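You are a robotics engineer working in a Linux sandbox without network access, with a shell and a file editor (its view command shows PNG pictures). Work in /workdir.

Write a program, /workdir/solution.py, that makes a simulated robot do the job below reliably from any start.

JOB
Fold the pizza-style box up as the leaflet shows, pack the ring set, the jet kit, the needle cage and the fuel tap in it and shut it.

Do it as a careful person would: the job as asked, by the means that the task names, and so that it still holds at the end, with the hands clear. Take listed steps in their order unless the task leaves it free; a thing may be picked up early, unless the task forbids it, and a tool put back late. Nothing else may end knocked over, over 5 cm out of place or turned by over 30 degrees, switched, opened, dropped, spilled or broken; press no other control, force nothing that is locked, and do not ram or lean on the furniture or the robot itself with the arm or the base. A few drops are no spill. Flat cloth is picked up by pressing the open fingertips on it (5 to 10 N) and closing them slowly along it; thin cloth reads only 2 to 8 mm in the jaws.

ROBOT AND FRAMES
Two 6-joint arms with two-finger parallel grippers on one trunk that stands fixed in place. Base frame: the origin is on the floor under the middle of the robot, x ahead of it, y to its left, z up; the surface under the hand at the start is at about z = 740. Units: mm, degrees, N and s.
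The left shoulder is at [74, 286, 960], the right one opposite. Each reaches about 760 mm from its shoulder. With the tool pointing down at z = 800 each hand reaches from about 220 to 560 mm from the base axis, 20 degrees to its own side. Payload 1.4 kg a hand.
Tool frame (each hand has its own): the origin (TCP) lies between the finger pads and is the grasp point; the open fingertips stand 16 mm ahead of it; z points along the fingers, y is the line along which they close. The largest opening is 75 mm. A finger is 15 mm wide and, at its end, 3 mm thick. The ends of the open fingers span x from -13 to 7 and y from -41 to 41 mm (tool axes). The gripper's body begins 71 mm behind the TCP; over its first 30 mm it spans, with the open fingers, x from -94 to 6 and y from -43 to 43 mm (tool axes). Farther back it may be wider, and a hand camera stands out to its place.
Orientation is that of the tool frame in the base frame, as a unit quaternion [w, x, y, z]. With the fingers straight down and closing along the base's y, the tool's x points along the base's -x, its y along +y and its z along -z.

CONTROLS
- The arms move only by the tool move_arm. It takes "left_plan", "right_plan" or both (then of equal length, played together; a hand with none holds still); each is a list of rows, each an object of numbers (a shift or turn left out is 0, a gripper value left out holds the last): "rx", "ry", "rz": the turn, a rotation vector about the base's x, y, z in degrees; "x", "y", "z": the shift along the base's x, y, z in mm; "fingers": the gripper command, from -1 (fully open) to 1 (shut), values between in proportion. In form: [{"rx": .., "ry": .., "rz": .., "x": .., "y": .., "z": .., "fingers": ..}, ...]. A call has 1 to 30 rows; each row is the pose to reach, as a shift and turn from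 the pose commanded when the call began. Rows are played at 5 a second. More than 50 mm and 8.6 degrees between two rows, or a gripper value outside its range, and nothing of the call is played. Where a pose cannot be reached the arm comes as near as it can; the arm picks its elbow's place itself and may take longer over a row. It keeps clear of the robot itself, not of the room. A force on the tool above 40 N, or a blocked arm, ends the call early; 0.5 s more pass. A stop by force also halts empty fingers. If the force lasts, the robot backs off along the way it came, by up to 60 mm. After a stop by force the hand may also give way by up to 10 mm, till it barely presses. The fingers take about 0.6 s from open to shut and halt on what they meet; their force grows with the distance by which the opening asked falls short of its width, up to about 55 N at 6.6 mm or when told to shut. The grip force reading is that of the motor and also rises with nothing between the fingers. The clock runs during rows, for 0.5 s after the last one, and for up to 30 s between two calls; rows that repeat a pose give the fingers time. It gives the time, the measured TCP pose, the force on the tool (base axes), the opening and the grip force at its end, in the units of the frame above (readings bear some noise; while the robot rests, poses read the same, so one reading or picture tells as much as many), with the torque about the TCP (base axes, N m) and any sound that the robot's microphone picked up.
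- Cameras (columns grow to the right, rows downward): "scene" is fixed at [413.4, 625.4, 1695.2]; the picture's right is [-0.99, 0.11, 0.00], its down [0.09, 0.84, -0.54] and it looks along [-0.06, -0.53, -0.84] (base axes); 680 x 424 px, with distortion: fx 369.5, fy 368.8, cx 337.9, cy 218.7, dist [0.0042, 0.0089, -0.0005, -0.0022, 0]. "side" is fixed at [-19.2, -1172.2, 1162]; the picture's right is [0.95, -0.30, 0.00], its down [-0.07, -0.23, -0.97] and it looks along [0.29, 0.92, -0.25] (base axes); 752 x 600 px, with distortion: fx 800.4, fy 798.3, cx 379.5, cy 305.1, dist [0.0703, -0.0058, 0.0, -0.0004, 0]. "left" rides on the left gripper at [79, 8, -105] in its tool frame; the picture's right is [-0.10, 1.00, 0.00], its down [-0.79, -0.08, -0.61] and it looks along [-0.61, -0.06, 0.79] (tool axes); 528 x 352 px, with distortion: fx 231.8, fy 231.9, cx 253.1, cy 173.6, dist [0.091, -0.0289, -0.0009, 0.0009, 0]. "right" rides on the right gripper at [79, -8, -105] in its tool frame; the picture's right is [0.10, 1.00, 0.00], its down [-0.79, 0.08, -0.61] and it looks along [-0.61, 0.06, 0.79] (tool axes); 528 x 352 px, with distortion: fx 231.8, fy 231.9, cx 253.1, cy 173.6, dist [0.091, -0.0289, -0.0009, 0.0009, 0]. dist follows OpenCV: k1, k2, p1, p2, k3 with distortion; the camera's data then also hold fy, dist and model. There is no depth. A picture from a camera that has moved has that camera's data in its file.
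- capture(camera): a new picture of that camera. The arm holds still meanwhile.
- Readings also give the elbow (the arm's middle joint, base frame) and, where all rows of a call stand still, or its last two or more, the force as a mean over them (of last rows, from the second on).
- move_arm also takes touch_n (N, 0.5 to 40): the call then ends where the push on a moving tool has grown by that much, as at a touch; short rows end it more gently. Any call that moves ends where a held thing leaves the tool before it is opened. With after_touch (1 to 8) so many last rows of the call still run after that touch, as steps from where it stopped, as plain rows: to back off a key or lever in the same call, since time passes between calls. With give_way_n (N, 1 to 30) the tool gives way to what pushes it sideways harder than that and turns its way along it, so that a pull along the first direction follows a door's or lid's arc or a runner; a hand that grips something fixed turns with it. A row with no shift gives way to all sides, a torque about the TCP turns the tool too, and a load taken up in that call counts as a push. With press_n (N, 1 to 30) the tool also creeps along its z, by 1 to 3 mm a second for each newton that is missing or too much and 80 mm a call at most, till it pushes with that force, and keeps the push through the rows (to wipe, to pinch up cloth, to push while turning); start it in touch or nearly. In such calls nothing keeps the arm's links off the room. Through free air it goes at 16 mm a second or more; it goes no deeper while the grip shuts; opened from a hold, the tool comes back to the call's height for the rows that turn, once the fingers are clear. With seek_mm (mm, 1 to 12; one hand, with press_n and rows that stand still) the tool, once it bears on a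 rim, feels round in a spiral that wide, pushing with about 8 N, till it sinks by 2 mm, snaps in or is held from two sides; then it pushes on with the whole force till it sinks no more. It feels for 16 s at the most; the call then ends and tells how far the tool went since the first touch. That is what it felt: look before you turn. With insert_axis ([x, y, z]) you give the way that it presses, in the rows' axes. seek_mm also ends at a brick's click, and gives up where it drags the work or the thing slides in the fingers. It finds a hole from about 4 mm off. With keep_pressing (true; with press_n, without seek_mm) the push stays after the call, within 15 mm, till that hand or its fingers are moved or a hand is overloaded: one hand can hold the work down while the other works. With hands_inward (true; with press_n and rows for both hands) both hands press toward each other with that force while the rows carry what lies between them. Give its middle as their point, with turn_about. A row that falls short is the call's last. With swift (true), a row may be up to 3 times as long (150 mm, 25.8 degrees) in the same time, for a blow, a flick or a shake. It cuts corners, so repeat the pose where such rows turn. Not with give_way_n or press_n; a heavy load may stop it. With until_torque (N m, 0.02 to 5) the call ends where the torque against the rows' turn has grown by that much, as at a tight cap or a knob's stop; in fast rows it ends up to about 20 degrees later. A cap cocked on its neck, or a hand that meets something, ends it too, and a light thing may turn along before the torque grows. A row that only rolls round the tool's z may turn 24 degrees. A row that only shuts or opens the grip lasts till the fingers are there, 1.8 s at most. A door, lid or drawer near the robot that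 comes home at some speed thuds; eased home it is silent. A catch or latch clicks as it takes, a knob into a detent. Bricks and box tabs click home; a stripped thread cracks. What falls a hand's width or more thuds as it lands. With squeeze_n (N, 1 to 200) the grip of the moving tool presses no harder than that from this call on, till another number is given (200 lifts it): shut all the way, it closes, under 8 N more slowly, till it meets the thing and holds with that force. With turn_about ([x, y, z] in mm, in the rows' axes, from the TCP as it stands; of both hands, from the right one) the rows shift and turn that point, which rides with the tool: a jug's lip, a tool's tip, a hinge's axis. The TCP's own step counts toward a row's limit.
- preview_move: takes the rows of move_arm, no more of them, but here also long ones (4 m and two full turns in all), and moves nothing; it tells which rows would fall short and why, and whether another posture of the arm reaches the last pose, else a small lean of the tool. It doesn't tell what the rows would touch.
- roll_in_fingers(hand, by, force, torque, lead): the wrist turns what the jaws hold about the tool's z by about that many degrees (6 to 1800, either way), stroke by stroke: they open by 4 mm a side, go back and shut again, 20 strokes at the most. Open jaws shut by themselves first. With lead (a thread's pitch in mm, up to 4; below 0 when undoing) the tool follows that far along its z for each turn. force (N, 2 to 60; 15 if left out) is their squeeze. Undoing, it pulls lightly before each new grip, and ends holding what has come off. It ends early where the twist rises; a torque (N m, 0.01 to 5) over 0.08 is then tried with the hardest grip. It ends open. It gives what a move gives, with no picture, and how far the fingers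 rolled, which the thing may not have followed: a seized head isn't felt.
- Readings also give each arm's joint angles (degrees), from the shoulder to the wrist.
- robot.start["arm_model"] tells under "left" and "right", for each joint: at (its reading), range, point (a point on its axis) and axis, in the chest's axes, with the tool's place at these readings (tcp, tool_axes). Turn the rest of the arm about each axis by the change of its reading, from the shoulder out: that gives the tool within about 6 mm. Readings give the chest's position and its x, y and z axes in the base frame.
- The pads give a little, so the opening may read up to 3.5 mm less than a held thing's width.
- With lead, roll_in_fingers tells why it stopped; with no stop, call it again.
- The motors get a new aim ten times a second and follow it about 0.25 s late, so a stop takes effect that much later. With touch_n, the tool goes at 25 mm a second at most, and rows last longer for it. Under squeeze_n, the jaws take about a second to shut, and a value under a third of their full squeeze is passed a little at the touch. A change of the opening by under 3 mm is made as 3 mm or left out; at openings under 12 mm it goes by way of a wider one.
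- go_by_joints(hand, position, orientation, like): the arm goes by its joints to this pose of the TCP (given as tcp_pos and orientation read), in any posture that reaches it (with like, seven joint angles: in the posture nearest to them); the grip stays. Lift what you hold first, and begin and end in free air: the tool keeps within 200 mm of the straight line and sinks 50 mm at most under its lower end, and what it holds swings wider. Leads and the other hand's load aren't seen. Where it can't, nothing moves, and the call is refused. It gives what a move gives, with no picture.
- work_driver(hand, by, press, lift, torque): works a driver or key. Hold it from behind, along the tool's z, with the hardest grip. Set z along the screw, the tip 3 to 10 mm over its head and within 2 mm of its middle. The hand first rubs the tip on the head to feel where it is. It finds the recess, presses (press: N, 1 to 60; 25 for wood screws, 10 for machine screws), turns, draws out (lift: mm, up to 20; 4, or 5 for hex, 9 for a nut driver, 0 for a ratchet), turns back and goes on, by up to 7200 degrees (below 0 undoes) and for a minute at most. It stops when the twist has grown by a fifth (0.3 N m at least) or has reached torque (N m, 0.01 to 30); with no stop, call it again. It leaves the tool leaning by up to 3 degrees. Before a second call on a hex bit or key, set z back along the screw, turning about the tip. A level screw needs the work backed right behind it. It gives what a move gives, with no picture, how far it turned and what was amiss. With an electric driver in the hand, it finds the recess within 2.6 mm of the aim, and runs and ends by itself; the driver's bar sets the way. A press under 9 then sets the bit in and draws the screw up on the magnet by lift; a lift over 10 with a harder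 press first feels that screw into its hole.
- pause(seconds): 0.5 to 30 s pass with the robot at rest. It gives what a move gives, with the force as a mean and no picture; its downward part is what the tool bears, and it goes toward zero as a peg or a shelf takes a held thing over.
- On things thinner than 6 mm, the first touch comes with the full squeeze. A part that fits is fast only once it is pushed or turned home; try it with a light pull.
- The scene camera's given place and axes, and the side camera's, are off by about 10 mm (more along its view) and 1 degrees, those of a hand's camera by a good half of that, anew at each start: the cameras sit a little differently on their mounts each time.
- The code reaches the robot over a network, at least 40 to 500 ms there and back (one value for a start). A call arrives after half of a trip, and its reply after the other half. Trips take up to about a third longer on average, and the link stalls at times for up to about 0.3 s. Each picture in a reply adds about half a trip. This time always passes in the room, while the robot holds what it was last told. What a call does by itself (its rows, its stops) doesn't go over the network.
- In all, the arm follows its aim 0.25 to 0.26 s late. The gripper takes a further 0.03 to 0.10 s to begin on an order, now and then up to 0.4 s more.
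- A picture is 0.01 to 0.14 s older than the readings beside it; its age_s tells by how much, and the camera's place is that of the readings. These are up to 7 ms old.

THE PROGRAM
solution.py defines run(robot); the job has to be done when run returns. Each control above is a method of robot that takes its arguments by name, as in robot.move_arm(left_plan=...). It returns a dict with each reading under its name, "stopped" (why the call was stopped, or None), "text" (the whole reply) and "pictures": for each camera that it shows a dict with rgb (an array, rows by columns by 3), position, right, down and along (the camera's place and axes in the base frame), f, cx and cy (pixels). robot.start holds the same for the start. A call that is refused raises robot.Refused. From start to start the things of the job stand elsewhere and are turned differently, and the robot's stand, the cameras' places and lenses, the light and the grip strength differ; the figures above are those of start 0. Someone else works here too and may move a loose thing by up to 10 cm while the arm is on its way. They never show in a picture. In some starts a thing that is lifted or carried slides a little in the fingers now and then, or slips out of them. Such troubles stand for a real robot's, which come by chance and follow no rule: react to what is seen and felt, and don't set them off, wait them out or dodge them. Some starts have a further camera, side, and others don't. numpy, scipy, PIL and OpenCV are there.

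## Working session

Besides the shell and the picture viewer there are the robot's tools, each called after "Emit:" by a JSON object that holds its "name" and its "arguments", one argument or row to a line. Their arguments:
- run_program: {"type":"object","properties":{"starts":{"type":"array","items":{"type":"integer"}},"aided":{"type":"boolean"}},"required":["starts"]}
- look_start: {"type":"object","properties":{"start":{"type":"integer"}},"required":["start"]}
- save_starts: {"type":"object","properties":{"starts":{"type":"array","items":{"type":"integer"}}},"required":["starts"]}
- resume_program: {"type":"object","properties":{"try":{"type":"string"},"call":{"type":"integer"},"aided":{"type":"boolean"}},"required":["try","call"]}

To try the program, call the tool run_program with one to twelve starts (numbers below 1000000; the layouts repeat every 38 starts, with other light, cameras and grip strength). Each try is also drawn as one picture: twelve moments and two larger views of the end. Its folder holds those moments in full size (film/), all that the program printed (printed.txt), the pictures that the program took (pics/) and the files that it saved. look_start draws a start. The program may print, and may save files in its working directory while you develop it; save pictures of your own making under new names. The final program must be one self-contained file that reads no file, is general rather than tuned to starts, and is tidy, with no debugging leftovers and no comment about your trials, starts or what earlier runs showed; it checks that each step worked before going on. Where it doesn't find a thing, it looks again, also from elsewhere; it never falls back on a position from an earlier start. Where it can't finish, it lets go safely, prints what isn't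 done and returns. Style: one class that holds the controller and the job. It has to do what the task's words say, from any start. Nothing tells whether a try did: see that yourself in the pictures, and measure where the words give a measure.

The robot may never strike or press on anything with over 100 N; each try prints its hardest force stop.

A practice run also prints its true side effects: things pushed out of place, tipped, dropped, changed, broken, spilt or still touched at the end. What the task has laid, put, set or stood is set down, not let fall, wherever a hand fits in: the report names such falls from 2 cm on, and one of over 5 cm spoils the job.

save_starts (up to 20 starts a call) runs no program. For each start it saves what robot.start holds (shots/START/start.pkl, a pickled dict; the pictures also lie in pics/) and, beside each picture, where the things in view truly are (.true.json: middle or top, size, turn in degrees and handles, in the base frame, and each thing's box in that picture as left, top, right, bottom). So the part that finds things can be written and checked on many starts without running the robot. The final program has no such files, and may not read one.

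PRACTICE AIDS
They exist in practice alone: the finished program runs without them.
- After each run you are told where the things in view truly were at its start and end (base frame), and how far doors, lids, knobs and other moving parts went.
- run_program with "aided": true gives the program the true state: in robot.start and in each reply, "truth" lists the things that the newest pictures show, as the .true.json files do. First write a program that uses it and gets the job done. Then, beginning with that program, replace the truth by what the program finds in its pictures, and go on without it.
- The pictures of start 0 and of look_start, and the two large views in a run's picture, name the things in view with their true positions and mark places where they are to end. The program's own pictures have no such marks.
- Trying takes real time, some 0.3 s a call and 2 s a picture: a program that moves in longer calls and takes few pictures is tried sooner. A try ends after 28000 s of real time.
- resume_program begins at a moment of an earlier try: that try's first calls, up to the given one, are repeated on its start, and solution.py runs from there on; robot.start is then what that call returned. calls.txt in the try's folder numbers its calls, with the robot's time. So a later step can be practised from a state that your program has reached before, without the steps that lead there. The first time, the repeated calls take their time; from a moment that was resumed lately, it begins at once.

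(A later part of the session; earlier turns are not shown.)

```bash
cd /workdir && cat src/e_fold.py
```

```text
    # ------------------------------------------------------------ folding

    def choose(self, options, what):
        """The best of (score, option) pairs."""
        if not options:
            raise Unfinished(what)
        return max(options, key=lambda pair: pair[0])[1]

    def leanings(self, hand, p, leans=(0, 15, 30), rolls=range(-105, 106, 30), swings=(0,)):
        """Tool axes for a hand at p: leaning out along the arm, swung across it and rolled, each with a small cost."""
        origin, axes = self.box()
        arm = origin + axes @ p - vec(60, 300 * SIDE[hand], 0)
        for lean, swing, roll in product(leans, swings, rolls):
            yield (axes.T @ rz(atan(arm[1], arm[0])) @ ry(-lean) @ rx(swing) @ rz(roll) @ DOWN,
                   (abs(lean) + abs(swing)) / 30 + abs(roll) / 100)

    def holds(self, hand, obstacles, walls):
        """The ways in which a hand can hold the box still, by one of these walls or else by pressing on it.

        Each is a score, the balls where the hand is and where it is sent, and what to do."""
        found = []

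        def add(score, q, load, action):
            if score > 0:
                found.append((score, *(np.concatenate(part) for part in zip(balls(hand, q), balls(hand, q + self.give(hand, q, load)))), action))

        for wall in walls:
            near = [self.obstacles({}, [n for n in NAMES if wall in lineage(n) or n in FRONT])]
            for grip in product((-1, 1), (-30, -15, 0, 15, 30), (-55, -25, 0, 25, 55)):
                score, path = self.rate(hand, [self.edge_grip(wall, *grip, 92, 6 * (not self.locked))], 30, near + obstacles, 8)
                add(score / 2 - abs(grip[1]) / 15, path[0], vec(0, 0, -8, 0, 0, 0), partial(self.hold_wall, hand, wall, grip))
        for spot in () if walls else product((-45, 0, 45), (-55, -20, 20, 55, 115, 170), [CARD]):
            for R, cost in self.leanings(hand, spot, swings=(-15, 0, 15)):
                tip = fingertip(R, -UP)
                score, path = self.rate(hand, [(spot - R @ tip, R)], 0, obstacles, HOLD)
                add(score / 2 - cost - abs(spot[1]) / 40, path[0], np.r_[-UP * HOLD, tip], partial(self.hold_down, hand, vec(*spot), R))
        if self.holder == hand and bool(walls) == (self.width(hand) > 1.2):
            if walls or self.rate(hand, [self.pose(hand, self.aim[hand])], 0, obstacles)[0] > 2:
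                add(7 - abs(self.pose(hand)[0][1]) / 40 * (not walls), self.aim[hand], self.load[hand], lambda: True)
        return found

    def team(self, hand, strokes, obstacles, what, walls=()):
        """Picks a hand's stroke from (score, joint path, plan) and sets the other hand to hold the box for it."""
        holds, pairs = self.holds(OTHER[hand], obstacles, walls), []
        for score, path, plan in strokes if holds else ():
            scores, centres, radii = (np.array(part) for part in list(zip(*holds))[:3])
            own, size = (np.concatenate(part) for part in zip(*(balls(hand, q) for q in path)))
            gap = (cdist(centres.reshape(-1, 3), own) - size - radii.reshape(-1, 1)).reshape(len(holds), -1).min(1)
            total = score + scores + np.minimum(gap, 45) / 3 - 100 * (gap < 25)
            if total.max() > -50:
                pairs.append((total.max(), (holds[total.argmax()][3], plan, gap[total.argmax()])))
        hold, plan, _ = self.choose(pairs, what)
        return plan if hold() else None

    def hold_down(self, hand, spot, R):
        """Presses the card on the table with shut fingers."""
        self.let_go()
        tip = fingertip(R, -UP)
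        self.travel(hand, self.nearest(hand, spot - R @ tip + UP * 16, R), 0, rest=0)
        poses, loads = self.landing((spot - R @ tip, R), tip, HOLD, 16)
        self.follow(hand, poses, load=loads, rest=0)
        self.holder = hand
        return True

    def hold_wall(self, hand, name, grip):
        """Grips a wall, stands it upright and presses it on the table."""
        self.let_go()
        held = self.take_wall(hand, name, grip)
        self.holder = hand
        if not held:
            self.let_go()
            return False
        pose = self.pose(hand) if self.locked else self.edge_grip(name, *grip, 93, 8)
        self.follow(hand, [pose] * 3, load=[vec(0, 0, -f, 0, 0, 10) for f in (0, 4, 8)])
        if not self.locked:
            self.expect(name, 90, 2)
            self.expect("left front ear", 88, 6)
        self.doubt(PLACE, (3, 3, 1))
        return True

    def landing(self, pose, at, force, height):
        """Poses and loads that set the tool down gently from a height and then press with a force."""
        heights, forces = np.arange(height - 6, 0, -5), [*np.arange(0, min(force, 4), 1.3), *np.arange(4, force, 4), force]
        return ([(pose[0] + UP * z, pose[1]) for z in heights] + [pose] * len(forces),
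                [np.r_[-UP * f, at] for f in [0] * len(heights) + forces])

    def let_go(self):
        """Lifts the hand that holds the box still."""
        if self.holder:
            hand, self.holder = self.holder, None
            p, R = self.pose(hand, self.aim[hand])
            if 1.2 < self.width(hand) < 20:
                self.follow(hand, [(p, R)], load=np.zeros(6), rest=0)
                self.grip(hand, 32)
                if not self.locked:
                    self.expect("left side", 78, 5)
            self.follow(hand, [(p + UP * z, R) for z in (0, 25, 40)], load=np.zeros(6), rest=0)

    def edge_grip(self, name, flip, lean, along, a, tilt, depth=12, angles={}):
        """The pose that holds a wall standing at this angle by its faces, with the tool tilted inward over its crease."""
        middle, axis, out, up = crease(name, angles)
        pointing = out * sin(tilt) - up * cos(tilt)
        closing = flip * np.cross(axis, pointing)
        R = np.c_[np.cross(closing, pointing), closing, pointing] @ ry(lean)
        tip = fingertip(R, pointing) * (1, 0, 1)
        return middle + axis * along + (out * cos(a) + up * sin(a)) * (STRADDLE.get(name, (0, 49))[1] - depth) - R @ tip, R

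    def ear_grip(self, name, flip, wall, a, lean=0):
        """The pose that holds an ear by its faces, for this angle of its wall and of the ear."""
        middle, axis, out, up = crease(name, {PANELS[name][0]: wall})
        closing = flip * unit((up * cos(a) - out * sin(a)) * (1, 1, 0))
        return (middle + (out * cos(a) + up * sin(a)) * 38 + axis * np.sign(axis[2]) * 24,
                np.c_[np.cross(UP, closing), closing, -UP] @ ry(lean))

    def turn_ear(self, name, low, high, goes=5):
        """Grips an ear and turns it in well past its place, till it stays between two angles."""
        hand, wall, full = "right" if "front" in name else "left", PANELS[name][0], np.interp(low, (70, 86), (141, 176))
        for go in range(goes + 1):
            slope, start, options = self.angles()[wall], self.angles()[name], []
            if low <= start <= high:
                return
            if go == goes:
                raise Unfinished(f"turn in the {name}")
            full += 6 * (low - 15 < start < low)
            for end in (full, 130) if start < 55 else (full,) if start < low else (low - 22,):
                picks = np.linspace(start, min(end, 168), 7)
                obstacles = [self.obstacles({name: a, wall: 88}, [name, wall]) for a in picks]
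                for flip, lean in product((-1, 1), (-24, -12, 0, 12, 24)):
                    score, path = self.rate(hand, [self.ear_grip(name, flip, slope if a == start else 87, a, lean) for a in picks], 3, obstacles)
                    if score > 0 and abs(np.diff(path, axis=0)).max() < 60:
                        cost = min(abs(path[0] - self.aim[hand]).max(), 60) / 20 + abs(lean) / 6 + (full - end) / 6
                        options.append((score - cost, path, (flip, lean, end, path)))
            plan = self.team(hand, options, obstacles[-1:], f"reach the {name}", SIDES * self.locked)
            if plan is None:
                continue
            flip, lean, end, path = plan
            p, R = self.ear_grip(name, flip, slope, start, lean)
            if not self.approach(hand, p + UP * 34, R, 34, path):
                continue
            slope, start = self.angles()[wall], self.angles()[name]
            p, R = self.ear_grip(name, flip, slope, start, lean)
            self.follow(hand, [(p + UP * z, R) for z in (26, 16, 7, 0)], free=True)
            self.grip(hand, 0, 30)
            angles = [*np.linspace(start, end, 2 + int(abs(end - start) / 8))[1:], end]
            self.follow(hand, [self.ear_grip(name, flip, 88, a, lean) for a in angles])
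            rest = 0.55 * end if end > start else low + 6
            self.follow(hand, [self.ear_grip(name, flip, 89, a, lean) for a in np.linspace(end, rest, 2 + int(abs(end - rest) / 8))[1:]])
            p, R = self.pose(hand)
            self.follow(hand, [(p + UP * z, R) for z in (0, 0, 0, 15, 35, 55)], [0, 26], np.zeros(6), free=True, squeeze_n=200)
            self.doubt(PLACE, (3, 3, 1))
            self.expect(name, min(rest - 4, 88), 8)
            if not self.locked:
                self.expect(wall, slope, 5)
            self.look(hand, [{name: a} for a in range(0, 110, 13)])

    def take_wall(self, hand, name, grip, tilt=0):
        """Comes down over a raised wall's edge and grips it."""
        def pose():
            a = self.angles()[name]
            return self.edge_grip(name, *grip, a + tilt / 3, np.clip(a - 90, -10, 0) + tilt)

        if not self.approach(hand, pose()[0] + UP * 35, pose()[1], 34):
            return False
        p, R = pose()
        self.follow(hand, [(p - R[:, 2] * z, R) for z in (26, 16, 7, 0)], free=True)
        return self.grip(hand, 0, 30) > 1.2

    def slide(self, station, slack=1, goes=5):
        """Slides and turns the box to a station by one of its raised sides."""
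        goal = self.station(station)

        def carried(pose, share):
            miss = (goal - self.state[PLACE]) * share
            return rz(miss[2]) @ pose[0] + self.box()[1].T @ vec(*miss[:2], 0), rz(miss[2]) @ pose[1]

        for _ in range(goes):
            if np.linalg.norm((goal - self.state[PLACE]) / (12, 18, 5)) < slack:
                return
            options = []
            for name in (n for n in SIDES if self.angles()[n] > 55):
                a = self.angles()[name]
                obstacles = [self.obstacles({}, [n for n in NAMES if name in lineage(n)]), self.obstacles(dict.fromkeys(CREASES, 0))]
                for hand, tilt, *grip in product(HANDS, (0, 22), (-1, 1), (-30, -15, 0, 15, 30), (-50, -25, 0, 25, 50)):
                    pose = self.edge_grip(name, *grip, a + tilt / 3, np.clip(a - 90, -10, 0) + tilt)
                    for share in (1, 0.6, 0.3):
                        score, path = self.rate(hand, [pose, carried(pose, share)], 30, obstacles)
                        if score > 2 and abs(path[1] - path[0]).max() < 120:
                            cost = abs(grip[1]) / 8 + abs(grip[2] - 25) / 30 + abs(path[0] - self.aim[hand]).max() / 30 + tilt
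                            options.append((score + 30 * share - cost, (hand, name, grip, tilt, share, path)))
                        if score > 2 or len(path) < 2:
                            break
            hand, name, grip, tilt, share, path = self.choose(options, "move the box")
            self.let_go()
            self.make_room(hand, path)
            if self.take_wall(hand, name, grip, tilt):
                p, R = self.pose(hand)
                end = carried((p + UP * 3, R), share)
                self.follow(hand, [(p + UP * 3, R)] + self.line((p + UP * 3, R), end, 20) + [(end[0] - UP * 3, end[1])], free=True)
                (p1, R1), (origin, axes) = self.pose(hand), self.box()
                swing = turn_of(R1 @ R.T)[2]
                self.state[PLACE] += (*(axes @ (p1 - rz(swing) @ p))[:2], swing)
            p, R = self.pose(hand)
            self.grip(hand, 30)
            self.follow(hand, [(p + UP * z, R) for z in (15, 35, 55)], free=True)
            self.doubt(PLACE, (6, 6, 3))
            self.doubt(ANGLE[name], 0 if self.locked else 4)
            self.look(hand)
        raise Unfinished("move the box to where it can be folded")

    def straddle(self, name, flip, lean, along, start, end, tilt, style):
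        """The poses, openings and angles by which one finger folds a panel while the other stands on the card inside its crease."""
        middle, axis, out, up = crease(name, self.angles())
        strip, length, _ = STRADDLE[name]

        def edge(a, reach=length):
            b = 0.2 * a
            return vec(strip * cos(b) + reach * cos(a) + 1.5 * sin(a), strip * sin(b) + reach * sin(a) - 1.5 * cos(a) - 1.5)

        inner, first = (style[0], style[1]) if edge(start)[1] < 8 else (52, 0)
        inner = min(inner, OPEN - 5.5 - edge(start)[0])
        steps, inner = [(first, min(OPEN, inner + edge(start)[0] + (5.5 if first else OPEN)), inner, start)], inner - 3
        overlap, reach = min(22, (edge(start) + (inner, 0)) @ (-sin(first), cos(first))), None
        for a in np.linspace(start, end, 2 + int((end - start) / (6 if first else 8))):
            at = edge(a, reach or length) + (inner, 0)
            phi = atan(at[1], at[0])
            if a > tilt + 92 and start < 50:
                break
            if reach is None:
                phi = min(phi - np.degrees(np.arcsin(min(1, overlap / np.linalg.norm(at)))), first + a - start) if a < 90 else tilt
                if phi > tilt + 2 and start < 32:
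                    break
                phi = min(phi, tilt, first + a - start)
                if a > phi + 90:
                    reach = length - at @ (-sin(phi), cos(phi)) / sin(a - phi)
                    at = edge(a, reach) + (inner, 0)
            steps.append((phi, at @ (cos(phi), sin(phi)), inner, a))
        poses = []
        for phi, width, inner, _ in steps:
            closing, pointing = -flip * (out * cos(phi) + up * sin(phi)), out * sin(phi) - up * cos(phi)
            R = np.c_[np.cross(closing, pointing), closing, pointing] @ ry(lean)
            tip = fingertip(R, -up, width, flip) * (1, 0, 1) + (0, flip * width / 2, 0)
            poses.append((middle + axis * along - out * inner + up * (CARD / 2 + 3 * max(0, sin(phi))) - R @ tip, R))
        return poses, [step[1] for step in steps], [step[-1] for step in steps]

    def fold_flat(self, name, goal, station, goes=12):
        """Folds a panel that hangs on a flat one, in as many goes as it takes till it stays at the goal angle."""
        shares = {name: 0.2, "inner wall": 0.8} if name == "wall top" else {name: 1}
        end, moved = (goal + 9 * len(shares)) / 0.6, [n for n in NAMES if name in lineage(n)]
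        for go in range(goes + 1):
            start, style = sum(self.angles()[n] for n in shares), STYLES[go % len(STYLES)]
            if start > goal - 4:
                return
            if go == goes:
                raise Unfinished(f"fold the {name}")
            if max(self.angles()[side] for side in SIDES) > 55 and (start < 55 or name not in SIDES or self.state[0] < 345):
                self.slide(station, 2.5)
            options, obstacles = [], {}
            for hand, flip, lean, along in product(HANDS, (-1, 1), (-20, -10, 0, 10, 20, 35), STRADDLE[name][2]):
                for tilt in (40, 33, 26):
                    poses, widths, angles = self.straddle(name, flip, lean, along, start, end, tilt, style)
                    picks = 0, len(poses) // 2, -1
                    for a in (angles[i] for i in picks if angles[i] not in obstacles):
                        obstacles[a] = self.obstacles({n: a * share for n, share in shares.items()}, moved)
                    score, path = self.rate(hand, [poses[i] for i in picks], [widths[i] for i in picks], [obstacles[angles[i]] for i in picks], PRESS)
                    if score > 0:
                        away = abs(path[0] - self.aim[hand]).max()
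                        options.append((min(score, 8) + tilt / 3 - abs(lean) / 6 - abs(along) / 100 - min(away, 40) / 10, (hand, flip, lean, along, tilt)))
                        break
            hand, flip, lean, along, tilt = self.choose(options, f"reach the {name}")
            self.let_go()
            poses, widths, _ = self.straddle(name, flip, lean, along, start, end, tilt, style)
            p, R = poses[0]
            if np.linalg.norm(self.pose(hand)[0] - p - UP * 20) > 55 or start < 12 or np.linalg.norm(turn_of(self.pose(hand)[1] @ R.T)) > 8:
                if not self.approach(hand, p + UP * 16, R, widths[0], [self.solve(hand, *poses[-1])[0]]):
                    continue
            start = sum(self.angles()[n] for n in shares)
            poses, widths, angles = self.straddle(name, flip, lean, along, start, end, tilt, style)
            tip, flat = fingertip(R, -UP) * (1, 0, 1), start < 12
            down, loads = self.lead_in(hand, *self.landing(poses[0], tip + (0, flip * (widths[0] / 7 if flat else 30), 0), 16, 16))
            press = [np.r_[-UP * PRESS, tip + (0, flip * w / 2, 0)] for w in widths[1:]]
            if start < 50:
                inward = np.r_[-crease(name, {})[2] * style[2] * flat, 0, 0, 0]
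                self.follow(hand, down + [poses[1]] * 2, [widths[0]] * len(down) + [widths[1] - 2], loads + [loads[-1] + inward], rest=0)
                first = [np.r_[-UP * PRESS, tip + (0, flip * widths[1] * y, 0)] + inward for y in (style[3] if flat else (0.45, 0.45))]
                self.follow(hand, [poses[1]] * len(first) + poses[2:], 0, first + [load + inward for load in press[1:]], rest=0, squeeze_n=16)
            else:
                self.follow(hand, down + poses[1:2] + poses[1:], [OPEN] * len(down) + [w - 2 for w in widths[1:2] * 2 + widths[1:]],
                            loads + press[:1] + press, rest=2)
            rest = max(start, 0.6 * angles[-1] - 9 * len(shares))
            p, R = self.straddle(name, flip, lean, along, rest, max(end, rest + 10), tilt, style)[0][0]
            self.ease_off(hand, flip, tip, (p + UP * (16 + 40 * sin(rest)), R))
            self.doubt(PLACE, (5, 5, 1.5))
            for n, share in shares.items():
                self.expect(n, rest * share, 4 + 8 * share)
            self.gauge(hand, shares)
            self.note("GO", name, "style", style, "lean", lean, "from", round(start), "to", round(sum(self.angles()[n] for n in shares)))

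    def ease_off(self, hand, flip, tip, goal):
        """Lets a folded panel spring back while one finger still holds the card down, and then lifts the hand."""
        for _ in range(4):
            (p, R), width = self.pose(hand), self.width(hand)
            opening = np.linspace(width, OPEN, 2 + int(max(0, OPEN - width) / 11))
            back = [(p + R @ (0, flip * (width - w) / 2, 0), R) for w in (*opening, OPEN)]
            press = [np.r_[-UP * 8, tip + (0, flip * w / 2, 0)] for w in (*opening, OPEN)]
            lifted = back[-1][0] + UP * 20, back[-1][1]
            if self.follow(hand, back + [lifted] + self.line(lifted, goal, 40), [width + 1, width + 4, *opening[1:] + 3],
                           press + [np.zeros(6)], free=True, squeeze_n=200):
                return
        raise Unfinished("take the hand off the box")

    def lead_in(self, hand, poses, loads):
        """Puts the way from where the hand is before these poses and loads."""
        here, (p, R) = self.pose(hand, self.aim[hand]), poses[0]
        if here[0][2] - p[2] < 12:
            return poses, loads
        lead = [(vec(*p[:2], here[0][2] - 5), R)]
        lead += self.line(lead[0], (p + UP * 6, R), 16)
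        return lead + poses, [np.zeros(6)] * len(lead) + loads
```

```bash
cd /workdir && cat src/d_look.py dev.py
```

```text
    # ------------------------------------------------------------ looking

    def capture(self, camera):
        return self.robot.capture(camera=camera)["pictures"][camera]

    def camera(self, hand):
        """A hand camera's true axes and place, and the axis and the pivot (none for a shift) of each of its errors."""
        p, R, places, axes = self.arm(hand)
        return R @ self.mount[hand][0], p + R @ self.mount[hand][1], [*zip(axes, places), *((a, None) for a in np.eye(3))]

    def panels(self):
        """The panels' axes and shifts in the base frame."""
        (origin, axes), (Rs, shifts) = self.box(), frames(self.angles())
        return axes @ Rs, origin + shifts @ axes.T

    def hidden(self, name, pic):
        """Where the hands and the arms stand in a picture."""
        R, c, _ = self.camera(name)
        mask = own_hand_mask(pic, self.mount[name], self.width(name))
        for hand in (h for h in HANDS if h != name):
            p, tool, places, _ = self.arm(hand)
            points = hand_points(self.width(hand)) @ tool.T + p
            cube = np.array(list(product((-45, 45), repeat=3)))
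            for lump in (points[:48], points[48:], *(np.vstack([a + cube, b + cube]) for a, b in zip(places[1:4], places[2:5]))):
                lump = lump[((lump - c) @ R)[:, 2] > 15]
                if len(lump) > 2:
                    cv2.fillConvexPoly(mask, cv2.convexHull(project(pic, lump, R, c).clip(-3000, 3000).astype(np.int32)), 1)
        return cv2.dilate(mask, np.ones((3, 3), np.uint8)).astype(np.float32)

    def match_edges(self, hand, pic, layers, span):
        """Seeks each edge that should show within span pixels of its place.

        Against the table it shows by its colour; elsewhere as a step of light, a groove or the dashes of cut flutes."""
        (R, c, _), (axes, shifts), (warmth, light, mask, _) = self.camera(hand), self.panels(), layers
        Rs, ts = axes[EDGE_PANEL], shifts[EDGE_PANEL]
        way = np.einsum("nij,nj->ni", Rs[:, :, :2], EDGE_WAY)
        outward, points = np.cross(way, Rs[:, :, 2]), np.einsum("nij,nj->ni", Rs, np.insert(EDGE_AT, 2, CARD / 2, 1)) + ts
        u, depth = project(pic, points, R, c), (points - c) @ R
        due = (depth[:, 2] > 20) & (np.hypot(depth[:, 0], depth[:, 1]) < 1.5 * depth[:, 2]) & within(u, (3, vec(*mask.shape[::-1]) - 4))
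        due = np.flatnonzero(due & (sample(mask, u[:, None])[:, 0] < 0.5))
        if not len(due):
            return due, points[due], u[due], u[due], due, 0
        Rs, way, outward, points, u, panel, kind = (a[due] for a in (Rs, way, outward, points, u, EDGE_PANEL, EDGE_KIND))
        from_above, cut_shows = ((c - points) * Rs[:, :, 2]).sum(1) > 0, (((c - points) * outward).sum(1) > 0) & (kind != GROOVE)
        near = Rs[:, :, 2] * (from_above[:, None] - 0.5) * CARD
        along = project(pic, points + way, R, c) - u + 1e-9
        normal = unit(along)[:, ::-1] * (-1, 1)
        scale, thick = (((project(pic, points + step, R, c) - u) * normal).sum(1) for step in (outward, near))
        normal, thick, scale = normal * np.sign(scale)[:, None], abs(thick), abs(scale)
        far = np.where(cut_shows[:, None], -near, near)
        hits, shares = cast(axes, shifts, c, np.vstack([points + near + outward * (cut_shows - 0.5 - 1.5 * (kind == GROOVE))[:, None],
                                                        points + far + outward * np.maximum(2.5, 2 / np.maximum(scale, 0.1))[:, None]]))
        ground = c + (points - c) * ((TABLE - c[2]) / np.minimum(points[:, 2:] - c[2], -1))
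        alone, bent, raised = hits[len(u):] < 0, np.r_[0, self.state[24:]][panel], points[:, 2] > TABLE + 8
        dashed = (kind == CUT) & cut_shows & (thick > 0.7) & raised & (abs(EDGE_WAY[due, 1]) > 0.5)
        rim = (kind != GROOVE) & alone & (scale >= 0.2) & (ground[:, :2] > self.table + 5).all(1)
        step = raised & ~alone & ~dashed & ((kind == CUT) | (panel == NAMES.index("wall top")))
        step = np.where(kind == GROOVE, from_above & (bent > 35) & (bent < 100), step) & (scale >= 0.2)
        groove = (kind == GROOVE) & from_above & (bent <= 35) & (scale > 0.3) & (span <= 8)
        u = project(pic, points + far, R, c)
        at, values = np.arange(-span, span + 0.1, 0.5), np.zeros((len(u), 4 * span + 1))
        pixels = u[:, None] + normal[:, None] * at[:, None]

        def strip(image, these, aside, steps):
            """An image's values so far aside of these edges' trial places and so many mm along them."""
            line = (pixels + (normal * np.reshape(aside, (-1, 1)))[:, None])[these]
            return sample(image, line[:, :, None] + along[these, None, None] * np.reshape(steps, (-1, 1)))

        if rim.any():
            drop = (strip(warmth, rim, -1, (-2, 0, 2)) - strip(warmth, rim, 1, (-2, 0, 2))).mean(2)
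            values[rim] = np.minimum(np.where(cut_shows[rim, None], drop[..., 1], drop[..., 0]) / 12, 6)
        if step.any():
            values[step] = abs((strip(light, step, -1, (-3, -1, 1, 3)) - strip(light, step, 1, (-3, -1, 1, 3))).mean(2)) / 0.11
        if groove.any():
            sides, middle = (np.mean([strip(light, groove, s * np.maximum(3 * scale, 2), (-4, -2, 0, 2, 4)) for s in ss], (0, 3)) for ss in ((-1, 1), (-0.3, 0, 0.3)))
            values[groove] = (sides - middle) / 0.025
        if dashed.any():
            inner, middle, outer = (strip(light, dashed, s * (0.8 * thick + 1) - thick, range(-6, 7)) for s in (-1, 0, 1))
            values[dashed] += (np.clip(np.minimum(inner, outer) - middle, 0, 1).mean(2) + abs(middle[..., 2:] - middle[..., :-2]).mean(2)) / 0.135
        offset, height = peaks(values * (sample(mask, pixels) < 0.5), at, span)
        trust = np.select([rim | dashed, step, groove], [1, 0.5, 0.3]) * ((1 - shares[:len(u)]) * np.linalg.norm(points - c, axis=1) < 0.8)
        trust /= np.maximum((np.maximum(1 - cdist(u, u) / 4, 0) * (abs(normal @ normal.T) > 0.9)) @ (trust > 0), 1)
        keep, local = (trust > 0) & (height > 1), np.c_[EDGE_AT[due], CARD * (from_above != cut_shows)]
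        return panel[keep], local[keep], (u + normal * offset[:, None])[keep], normal[keep], trust[keep], trust.sum()

    def misfit(self, hand, pic, layers):
        """At how many places of a picture the table shows where the box should, or card where the table should."""
        (R, c, _), (_, _, mask, tones) = self.camera(hand), layers
        points = c + np.insert(grid((-1.1, -0.75), (1.15, 0.62), 0.03).reshape(-1, 2), 2, 1, 1) @ R.T
        u, ground = project(pic, points, R, c), c + (points - c) * ((TABLE - c[2]) / np.minimum(points[:, 2:] - c[2], -0.01))
        shown = within(u, (1, vec(*mask.shape[::-1]) - 2)) & (sample(mask, u[:, None])[:, 0] < 0.5)
        tones, card = sample(tones, u[shown, None])[:, 0], cast(*self.panels(), c, points[shown])[0] >= 0
        bare = within(ground[shown, :2], (self.table + 15, (self.leaflet[:, 0].min(initial=900) + 60, 500)))
        return np.where(card, within(tones, SHADED_BLUE), within(tones, BROWN) & bare).sum()

    def layers(self, hand, pic):
        """A picture's warmth (once blind to shade on the table, once to shade on the card), its light, where the hands hide it, its hues."""
        (r, g, b), (_, tones, hidden, *_) = np.moveaxis(cv2.GaussianBlur(pic["rgb"].astype(np.float32), (0, 0), 0.6), -1, 0), self.view(hand, pic)
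        return np.dstack([1.3 * r - b, 0.82 * r - 1.5 * b]), np.log(r + g + 10), hidden, tones

    def fit(self, hand, pic, layers, spans=(18, 11, 7, 4, 3)):
        """Fits the box's model to a picture, which corrects the box's pose, its angles and the camera's errors.

        Gives how many edge points fit and how many should show."""
        before, prior = self.state.copy(), np.linalg.inv(self.cov)
        for span in spans:
            panel, local, found, normal, trust, due = self.match_edges(hand, pic, layers, span)
            for _ in range(2):
                (R, c, errors), (axes, shifts), (origin, box) = self.camera(hand), self.panels(), self.box()
                points = np.einsum("nij,nj->ni", axes[panel], local) + shifts[panel]
                u = project(pic, points, R, c)
                miss = ((u - found) * normal).sum(1)
                slope = np.stack([((project(pic, points + e / 10, R, c) - u) * normal).sum(1) * 10 for e in np.eye(3)], 1)
                moment = np.radians(np.cross(points, slope))

                def effect(axis, pivot):
                    return slope @ axis if pivot is None else moment @ axis - np.radians(slope @ np.cross(axis, pivot))

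                J = np.zeros((len(miss), len(before)))
                J[:, ERRORS[hand]] = -np.array([effect(*error) for error in errors]).T
                J[:, BOX] = np.c_[slope, np.array([effect(axis, origin) for axis in (box[:, 0], box[:, 1], UP)]).T]
                for i, (_, middle, axis, _) in enumerate(list(PANELS.values())[1:]):
                    J[:, 24 + i] = CARRIED_BY[panel, i] * effect(axes[i + 1] @ (*axis, 0), axes[i + 1] @ (*middle, CARD / 2) + shifts[i + 1])
                weight = trust / (1 + (miss * 5 / span) ** 2) / max(1.2, span / 3) ** 2
                information = J.T @ (J * weight[:, None]) + prior
                self.state = self.state - np.linalg.solve(information, J.T @ (weight * miss) + prior @ (self.state - before))
                self.state[24:] = np.clip(self.state[24:], -3, 125)
        self.cov = np.linalg.inv((information + information.T) / 2)
        return trust @ np.exp(-(miss / 2) ** 2), due

    def locate(self, hand, pic, guesses=()):
        """Fits a picture, also from other guesses at some angles and at the box's place; False if too few of the edges fit."""
        layers, first, cov = self.layers(hand, pic), self.state, self.cov
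        loose = cov + np.diag(np.r_[144, 144, 0, 0, 0, 6, np.zeros(len(first) - 6)])

        def attempt(start, spread, spans, cost):
            self.state, self.cov = start, spread
            good, due = self.fit(hand, pic, layers, spans)
            strain = np.log1p(((self.state - first) ** 2 / (np.diag(cov) + 0.2))[np.r_[PLACE, 24:len(first)]] / 2).sum()
            return good - 0.4 * due - 0.3 * self.misfit(hand, pic, layers) - cost - strain, (self.state, self.cov, good / (due + 5))

        def guessed(guess, shift):
            start, scale, named = first.copy(), np.ones(len(first)), [ANGLE[name] for name in guess]
            start[:2] += shift
            start[named], scale[named] = list(guess.values()), np.minimum(5 / np.sqrt(np.diag(cov)[named]), 1)
            return attempt(start, loose * np.outer(scale, scale), (26, 13, 6), 0)

        tries = [attempt(first, cov, (18, 11, 7, 4, 3), 0)]
        for enough, starts in ((0.7 + bool(guesses), [(guess, 0) for guess in ({}, *guesses)]),
                               (0.55, [({}, 24 * vec(cos(a), sin(a))) for a in range(0, 360, 60)]),
                               (0.4, [({}, 50 * vec(cos(a), sin(a))) for a in range(0, 360, 36)])):
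            if self.choose(tries, "see the box")[2] < enough:
                rough = sorted((guessed(*start) for start in starts), key=lambda pair: -pair[0])
                tries += [attempt(state, loose, (7, 4, 3), 2) for _, (state, *_) in rough[:2]]
        state, spread, share = self.choose(tries, "see the box")
        jumped = np.linalg.norm((state - first)[:2]) > 12 + 4 * np.sqrt(cov[0, 0] + cov[1, 1])
        seen = share > (0.7 if jumped else 0.43)
        self.state, self.cov = (state, spread) if seen else (first, cov)
        self.fitted = share
        return seen

    def look(self, hand, guesses=()):
        """Looks at the box; if it isn't about where it should be, seeks it from high over the table and gives False."""
        if self.locate(hand, self.capture(hand), guesses):
            return True
        self.let_go()
        for stance in STANCES:
            for h in HANDS:
                self.travel(h, stance_joints(h, stance), alone=True)
            pics = {h: self.capture(h) for h in HANDS}
            if self.find_box([self.view(h, pics[h]) for h in HANDS], range(-48, 49, 4)) and any([self.locate(h, pics[h], guesses) for h in HANDS]):
                return False
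        raise Unfinished("find the box")

    def gauge(self, hand, shares):
        """Measures how far a panel has risen, from a second viewpoint too if the first tells little."""
        guesses = [{name: a * share for name, share in shares.items()} for a in range(0, 100, 13)]
        named = [ANGLE[name] for name in shares]
        if self.look(hand, guesses) and self.cov[np.ix_(named, named)].sum() > 5 and self.state[named].sum() < 45:
            (p, R), out, obstacles = self.pose(hand), crease(next(iter(shares)), {})[2], [self.obstacles()]
            for aside in (85, 60, -110):
                score, path = self.rate(hand, [(p + out * aside + UP * 25, R)], OPEN, obstacles)
                if score > 3:
                    self.travel(hand, path[0])
                    self.doubt(named, 5)
                    return self.look(hand, guesses)

    def approach(self, hand, p, R, width, later=()):
        """Brings a hand to a pose and looks; False if the box turns out to lie elsewhere."""
        self.travel(hand, self.nearest(hand, p, R), width, later=later)
        return self.look(hand) and np.linalg.norm(self.pose(hand)[0] - p) < 30

    def view(self, hand, pic):
        """A picture's hues less those of the table, where the hands hide it, and its camera."""
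        tones, hidden = hues(cv2.GaussianBlur(pic["rgb"], (0, 0), 0.7)), self.hidden(hand, pic)
        table = (tones[..., 0] < -0.15) & (tones[..., 2] > 4) & (hidden < 0.5)
        if table.sum() > 15000 or hand not in self.blue:
            self.blue[hand] = np.median(tones[table], 0)
        return pic, tones - self.blue[hand], hidden, *self.camera(hand)[:2]

    def find_box(self, views, turns):
        """Seeks the box's outline all over the table, at these turns from its last one."""
        step, start, best = 5, self.state[PLACE], (400, None)
        places = grid((-300, -900), (1100, 900), step)
        field = sum(shown * (2.0 * within(tones, BROWN) - 1) for tones, shown in (top_view(view, places, TABLE) for view in views))
        for swing in turns:
            self.state[5] = start[2] + swing
            mask, corner = shadow(self.outlines(), views[0][-1], TABLE, step)
            _, score, _, (column, row) = cv2.minMaxLoc(overlap(field, mask))
            if score > best[0]:
                best = score, start + (*(places[row, column] - corner), swing)
        self.state[PLACE] = start if best[1] is None else best[1]
        self.cov[PLACE], self.cov[:, PLACE] = 0, 0
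        self.doubt(PLACE, (30, 30, 6))
        return best[1] is not None

    def spread(self, stance):
        """Brings both hands, open, to poses high over the table."""
        paths = {}
        for hand in HANDS:
            q = stance_joints(hand, stance)
            paths[hand] = list(np.linspace(self.aim[hand], q, 2 + int(abs(q - self.aim[hand]).max() / 7))[1:])
        self.play(paths, dict.fromkeys(HANDS, OPEN), dict.fromkeys(HANDS, np.zeros(6)), rest=2, free=True)

    def survey(self):
        """Finds the cameras' mounts, the blank, the table's edges, the leaflet and the parts."""
        views, found, fits = [], False, dict.fromkeys(HANDS, 0.5)
        for stance in STANCES:
            self.spread(stance)
            pics = {hand: self.capture(hand) for hand in HANDS}
            for hand in (h for h in HANDS if fits[h] < 0.75):
                mount, fit = camera_mount(pics[hand], hand, self.width(hand))
                if fit > fits[hand]:
                    self.mount[hand], fits[hand] = mount, fit
            found = found or self.find_box([self.view(hand, pics[hand]) for hand in HANDS], range(-80, 81, 4))
            for hand in HANDS:
                if found:
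                    self.fit(hand, pics[hand], self.layers(hand, pics[hand]), (28, 20, 12, 7, 4, 3))
                views.append(self.view(hand, pics[hand]))
            if found and len(views) > 2:
                self.map_table(views)
                sightings = {name: max((find_part(view, name, self.table) for view in views), key=lambda s: s[1]) for name in PARTS}
                self.parts = {name: place for name, (place, score) in sightings.items() if score > 0.45}
                if min(score for _, score in sightings.values()) > SURE:
                    break
        if not found:
            raise Unfinished("find the blank")
        self.map_table(views)

    def outlines(self):
        """The panels' outlines in the base frame."""
        return [np.insert(outline, 2, 0, 1) @ R.T + shift for outline, R, shift in zip(OUTLINES, *self.panels())]

    def map_table(self, views):
        places = grid((100, -700), (900, 700), 5)
        seen, free, blank = np.zeros((3, *places.shape[:2]), np.uint8)
        for view in views:
            tones, shown = top_view(view, places, TABLE)
            seen |= shown
            free |= shown & within(tones, BLUE)
        for outline in self.outlines() + [footprint(name, place, 12) for name, place in self.parts.items()]:
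            cv2.fillPoly(blank, [((outline[:, :2] - places[0, 0]) / 5).round().astype(np.int32)[:, ::-1]], 1)
        blank = cv2.dilate(blank, np.ones((3, 3), np.uint8))
        top = cv2.morphologyEx(free, cv2.MORPH_OPEN, np.ones((9, 9), np.uint8))
        near = np.argmax(top.sum(1) > 30)
        self.table = places[near, np.argmax(top[near:near + 70].sum(0) > 15)]
        other = seen & (1 - (free | blank))
        other &= cv2.dilate(cv2.morphologyEx(other, cv2.MORPH_OPEN, np.ones((13, 19), np.uint8)), np.ones((7, 9), np.uint8))
        other[:near + 45] = 0
        foot = [places[np.argmax(column), j] for j, column in enumerate(other.T) if j % 4 == 0 and column.any()]
        self.leaflet = np.array([(x + 0.45 * h, y, TABLE + h) for x, y in foot if y > self.table[1] for h in range(0, 271, 30)]).reshape(-1, 3)
from sol import *
import sol,pickle,time,json,inspect,copy
np.set_printoptions(precision=1,suppress=True,linewidth=200)
SH={'left side':'LS','right side':'RS','left front ear':'LFE','right front ear':'RFE','left back ear':'LBE','right back ear':'RBE','front wall':'FW','wall top':'WT','inner wall':'IW','back wall':'BW','lid':'LID','left lid wing':'LW','right lid wing':'RW','lid flap':'FL'}
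def log(*a):
    with open('log.txt','a') as f: print(' '.join(' '.join(map(str,a)).split()).replace('[ ','['),file=f)
class Spy:
    def __init__(s,r): s.r=r; s.n=0; s.start=r.start; s.Refused=r.Refused; s.truth={}; s.take(r.start)
    def take(s,rep):
        s.now={t['name']:t for t in rep.get('truth',[])}; s.truth.update(s.now); return rep
    def __getattr__(s,k):
        def f(**kw):
            s.n+=1; return s.take(getattr(s.r,k)(**kw))
        return f
def outline(s,name,pic,sc=2):
    im=cv2.resize(pic['rgb'],None,fx=sc,fy=sc,interpolation=cv2.INTER_CUBIC); R,c,_=s.camera(name); A,S=s.panels()
    for P,Rp,t in zip(OUTLINES,A,S):
        Q=np.vstack([np.linspace(a,b,max(2,int(np.linalg.norm(a-b)/2))) for a,b in zip(P,np.roll(P,-1,0))])
        X=np.c_[Q,np.full(len(Q),3.*(((c-t)@Rp)[2]>1.5))]@Rp.T+t; vis=cast(A,S,c,X)[1]>.985
        for u in project(pic,X[vis&(((X-c)@R)[:,2]>20)],R,c).clip(-999,2000): cv2.circle(im,tuple(int(v) for v in ((u+.5)*sc-.5)*16),8,(255,0,0),-1,cv2.LINE_AA,4)
    return im[...,::-1]
def caller(): return next((f.function for f in inspect.stack(0)[2:] if f.function not in('follow','go','play','steer','look','fit','approach','gauge')),'')
def slim(r): return {k:v for k,v in r.items() if k not in('pictures','truth')}
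class Dev(BoxPacker):
    aid=False
    def __init__(s,robot):
        super().__init__(Spy(robot)); s.old={}; log('start',time.strftime('%H:%M:%S'))
    def tang(s,t=None):
        t=s.robot.truth if t is None else t; return {k:t['pizza-style box '+k]['now'] for k in SH if 'pizza-style box '+k in t}
    def tbox(s):
        b=s.robot.truth.get('pizza-style box'); return b and vec(*b['centre'][:2],b['yaw'])
    def usetruth(s):
        s.state[PLACE]=s.tbox(); s.cov[PLACE]=0; s.cov[:,PLACE]=0; s.cov[PLACE,PLACE]=.5
        for k,v in s.tang(s.robot.now).items(): s.expect(k,v,.5)
    def status(s):
        b=s.robot.truth.get('pizza-style box'); t=s.tang(); ch={k:v for k,v in t.items() if abs(v-s.old.get(k,0))>1.4}; s.old.update(ch); out='|'
        if b and abs(s.tbox()-s.old.get('box',0)).max()>1.5: s.old['box']=s.tbox(); out+=f" {b['centre'][0]:.0f} {b['centre'][1]:.0f} {b['yaw']:.0f}"
        if b and b['tilt']: out+=' t%d'%b['tilt']
        for k in PARTS:
            if k in s.robot.now:
                v=vec(*s.robot.now[k]['centre'],s.robot.now[k]['yaw'],s.robot.now[k]['tilt'])
                if k in s.old and abs(v-s.old[k]).max()>2.5: out+=f' {k[:4]}{v.round()}'.replace('. ',' ').replace('.]',']')
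                if k not in s.old or abs(v-s.old[k]).max()>2.5: s.old[k]=v
        return out+' '+' '.join(f'{SH[k]}={v:.0f}' for k,v in ch.items())
    def play(s,paths,*a,**k):
        tag=caller(); ok=super().play(paths,*a,**k); L=s.reply; msg=f"{s.robot.n} {L['t']:.0f}s {tag}"; B=s.box()[1]
        for h in paths:
            p,R=s.pose(h); g,G=s.pose(h,s.aim[h]); msg+=f" {h[0]}:{p.round()} e{(p-g).round()} a{turn_of(R@G.T).round()} F{(vec(*L[h+'_force'])@B).round()} w{L[h+'_width']:.0f}/{L[h+'_finger_force']:.0f} D{np.linalg.norm(s.sent[h][0]-s.reading(h)[0]):.0f}".replace('. ',' ').replace('.]',']').replace('-0 ','0 ').replace('-0]','0]')
        extra=[l[:130] for l in L['text'].split('\n') if not l.startswith(('t:','left_','right_','chest','left joints allow','right joints allow','stops so far'))]
        log(msg,s.status(),extra or ''); return ok
    def note(s,*a): log('  ',*a)
    def capture(s,name):
        pic=super().capture(name); s.shot=s.robot.n
        if name in HANDS: pickle.dump(dict(name=name,tag=caller(),pic=pic,me=s.dump(),reply=slim(s.reply),box=s.tbox(),ang=s.tang(s.robot.now),truth=s.robot.now,known=s.robot.truth),open(f'look{s.robot.n:03d}.pkl','wb'))
        return pic
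    def locate(s,name,pic,*a,**k):
        if s.aid: s.usetruth()
        before=s.pose(name)[0]; r=super().locate(name,pic,*a,**k); t=s.tang(s.robot.now); be=None if s.tbox() is None else s.state[PLACE]-s.tbox()
        log(s.robot.n,' look',name[0],f'{s.fitted:.2f}','' if r else 'LOST','d',(s.pose(name)[0]-before).round(),*(['boxerr',be.round()] if be is not None and abs(be/(5,5,1.5)).max()>1 else []),*[f'{SH[k]}~{s.angles()[k]:.0f}({v:.0f})' for k,v in t.items() if abs(v-s.angles()[k])>3.5],s.status())
        cv2.imwrite(f'look{s.robot.n:03d}.jpg',outline(s,name,pic,1.5)); return r
    def choose(s,options,what):
        o=super().choose(options,what)
        if what!='see the box': log('  choose',what,len(options),round(max(x[0] for x in options),1),*[np.round(x[0]) if isinstance(x,tuple) and np.ndim(x[0])==1 else x[:3] if isinstance(x,tuple) else round(x) if isinstance(x,float) else x for x in [*o,*getattr(o[0],'args',[])[1:2]] if isinstance(x,(str,float,int,tuple))])
        return o
    def dump(s): return copy.deepcopy({k:v for k,v in s.__dict__.items() if k not in('robot','reply')})
    def mark(s,name):
        pickle.dump((s.dump(),s.robot.n,s.robot.truth,slim(s.reply)),open(f'{name}.pkl','wb')); log('MARK',name,'call',s.robot.n,f"{s.reply['t']:.0f}s",time.strftime('%H:%M:%S'),s.tbox(),*[f'{SH[k]}={v:.0f}' for k,v in s.tang().items() if abs(v)>2])
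    def load_me(s,d):
        s.__dict__.update(copy.deepcopy(d))
        if len(s.state)==50: k=np.r_[0:24,36:50]; s.state=s.state[k]; s.cov=s.cov[np.ix_(k,k)]; s.leaflet=np.zeros((0,3))
    def restore(s,f):
        d,s.robot.n,t,s.reply=pickle.load(open('/workdir/runs/'+f+'.pkl','rb')); s.load_me(d); s.robot.truth={**t,**s.robot.truth}
    def relook(s,f):
        d=pickle.load(open('/workdir/runs/'+f+'.pkl','rb')); s.load_me(d['me']); s.reply=d['reply']; s.robot.n=int(f[-3:]); s.robot.truth={**d['truth'],**s.robot.truth}; s.robot.now=d['truth']; s.locate(d['name'],d['pic'])
    def snap(s,*cams):
        for c in cams:
            pic=s.capture(c); keep=s.state.copy(),s.cov.copy(); s.usetruth(); cv2.imwrite(f'look{s.robot.n:03d}.jpg',outline(s,c,pic,1.5) if c in HANDS else pic['rgb'][...,::-1]); s.state,s.cov=keep
    def job(s,first=None,last=None):
        import traceback
        on=first is None
        try:
            for f in s.steps():
                on=on or f.__name__==first
                if on: f(); s.mark(f.__name__)
                if f.__name__==last: break
            log('END ok')
        except Unfinished as e: log('END FAIL',e)
        except Exception: log('END CRASH',traceback.format_exc())
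```

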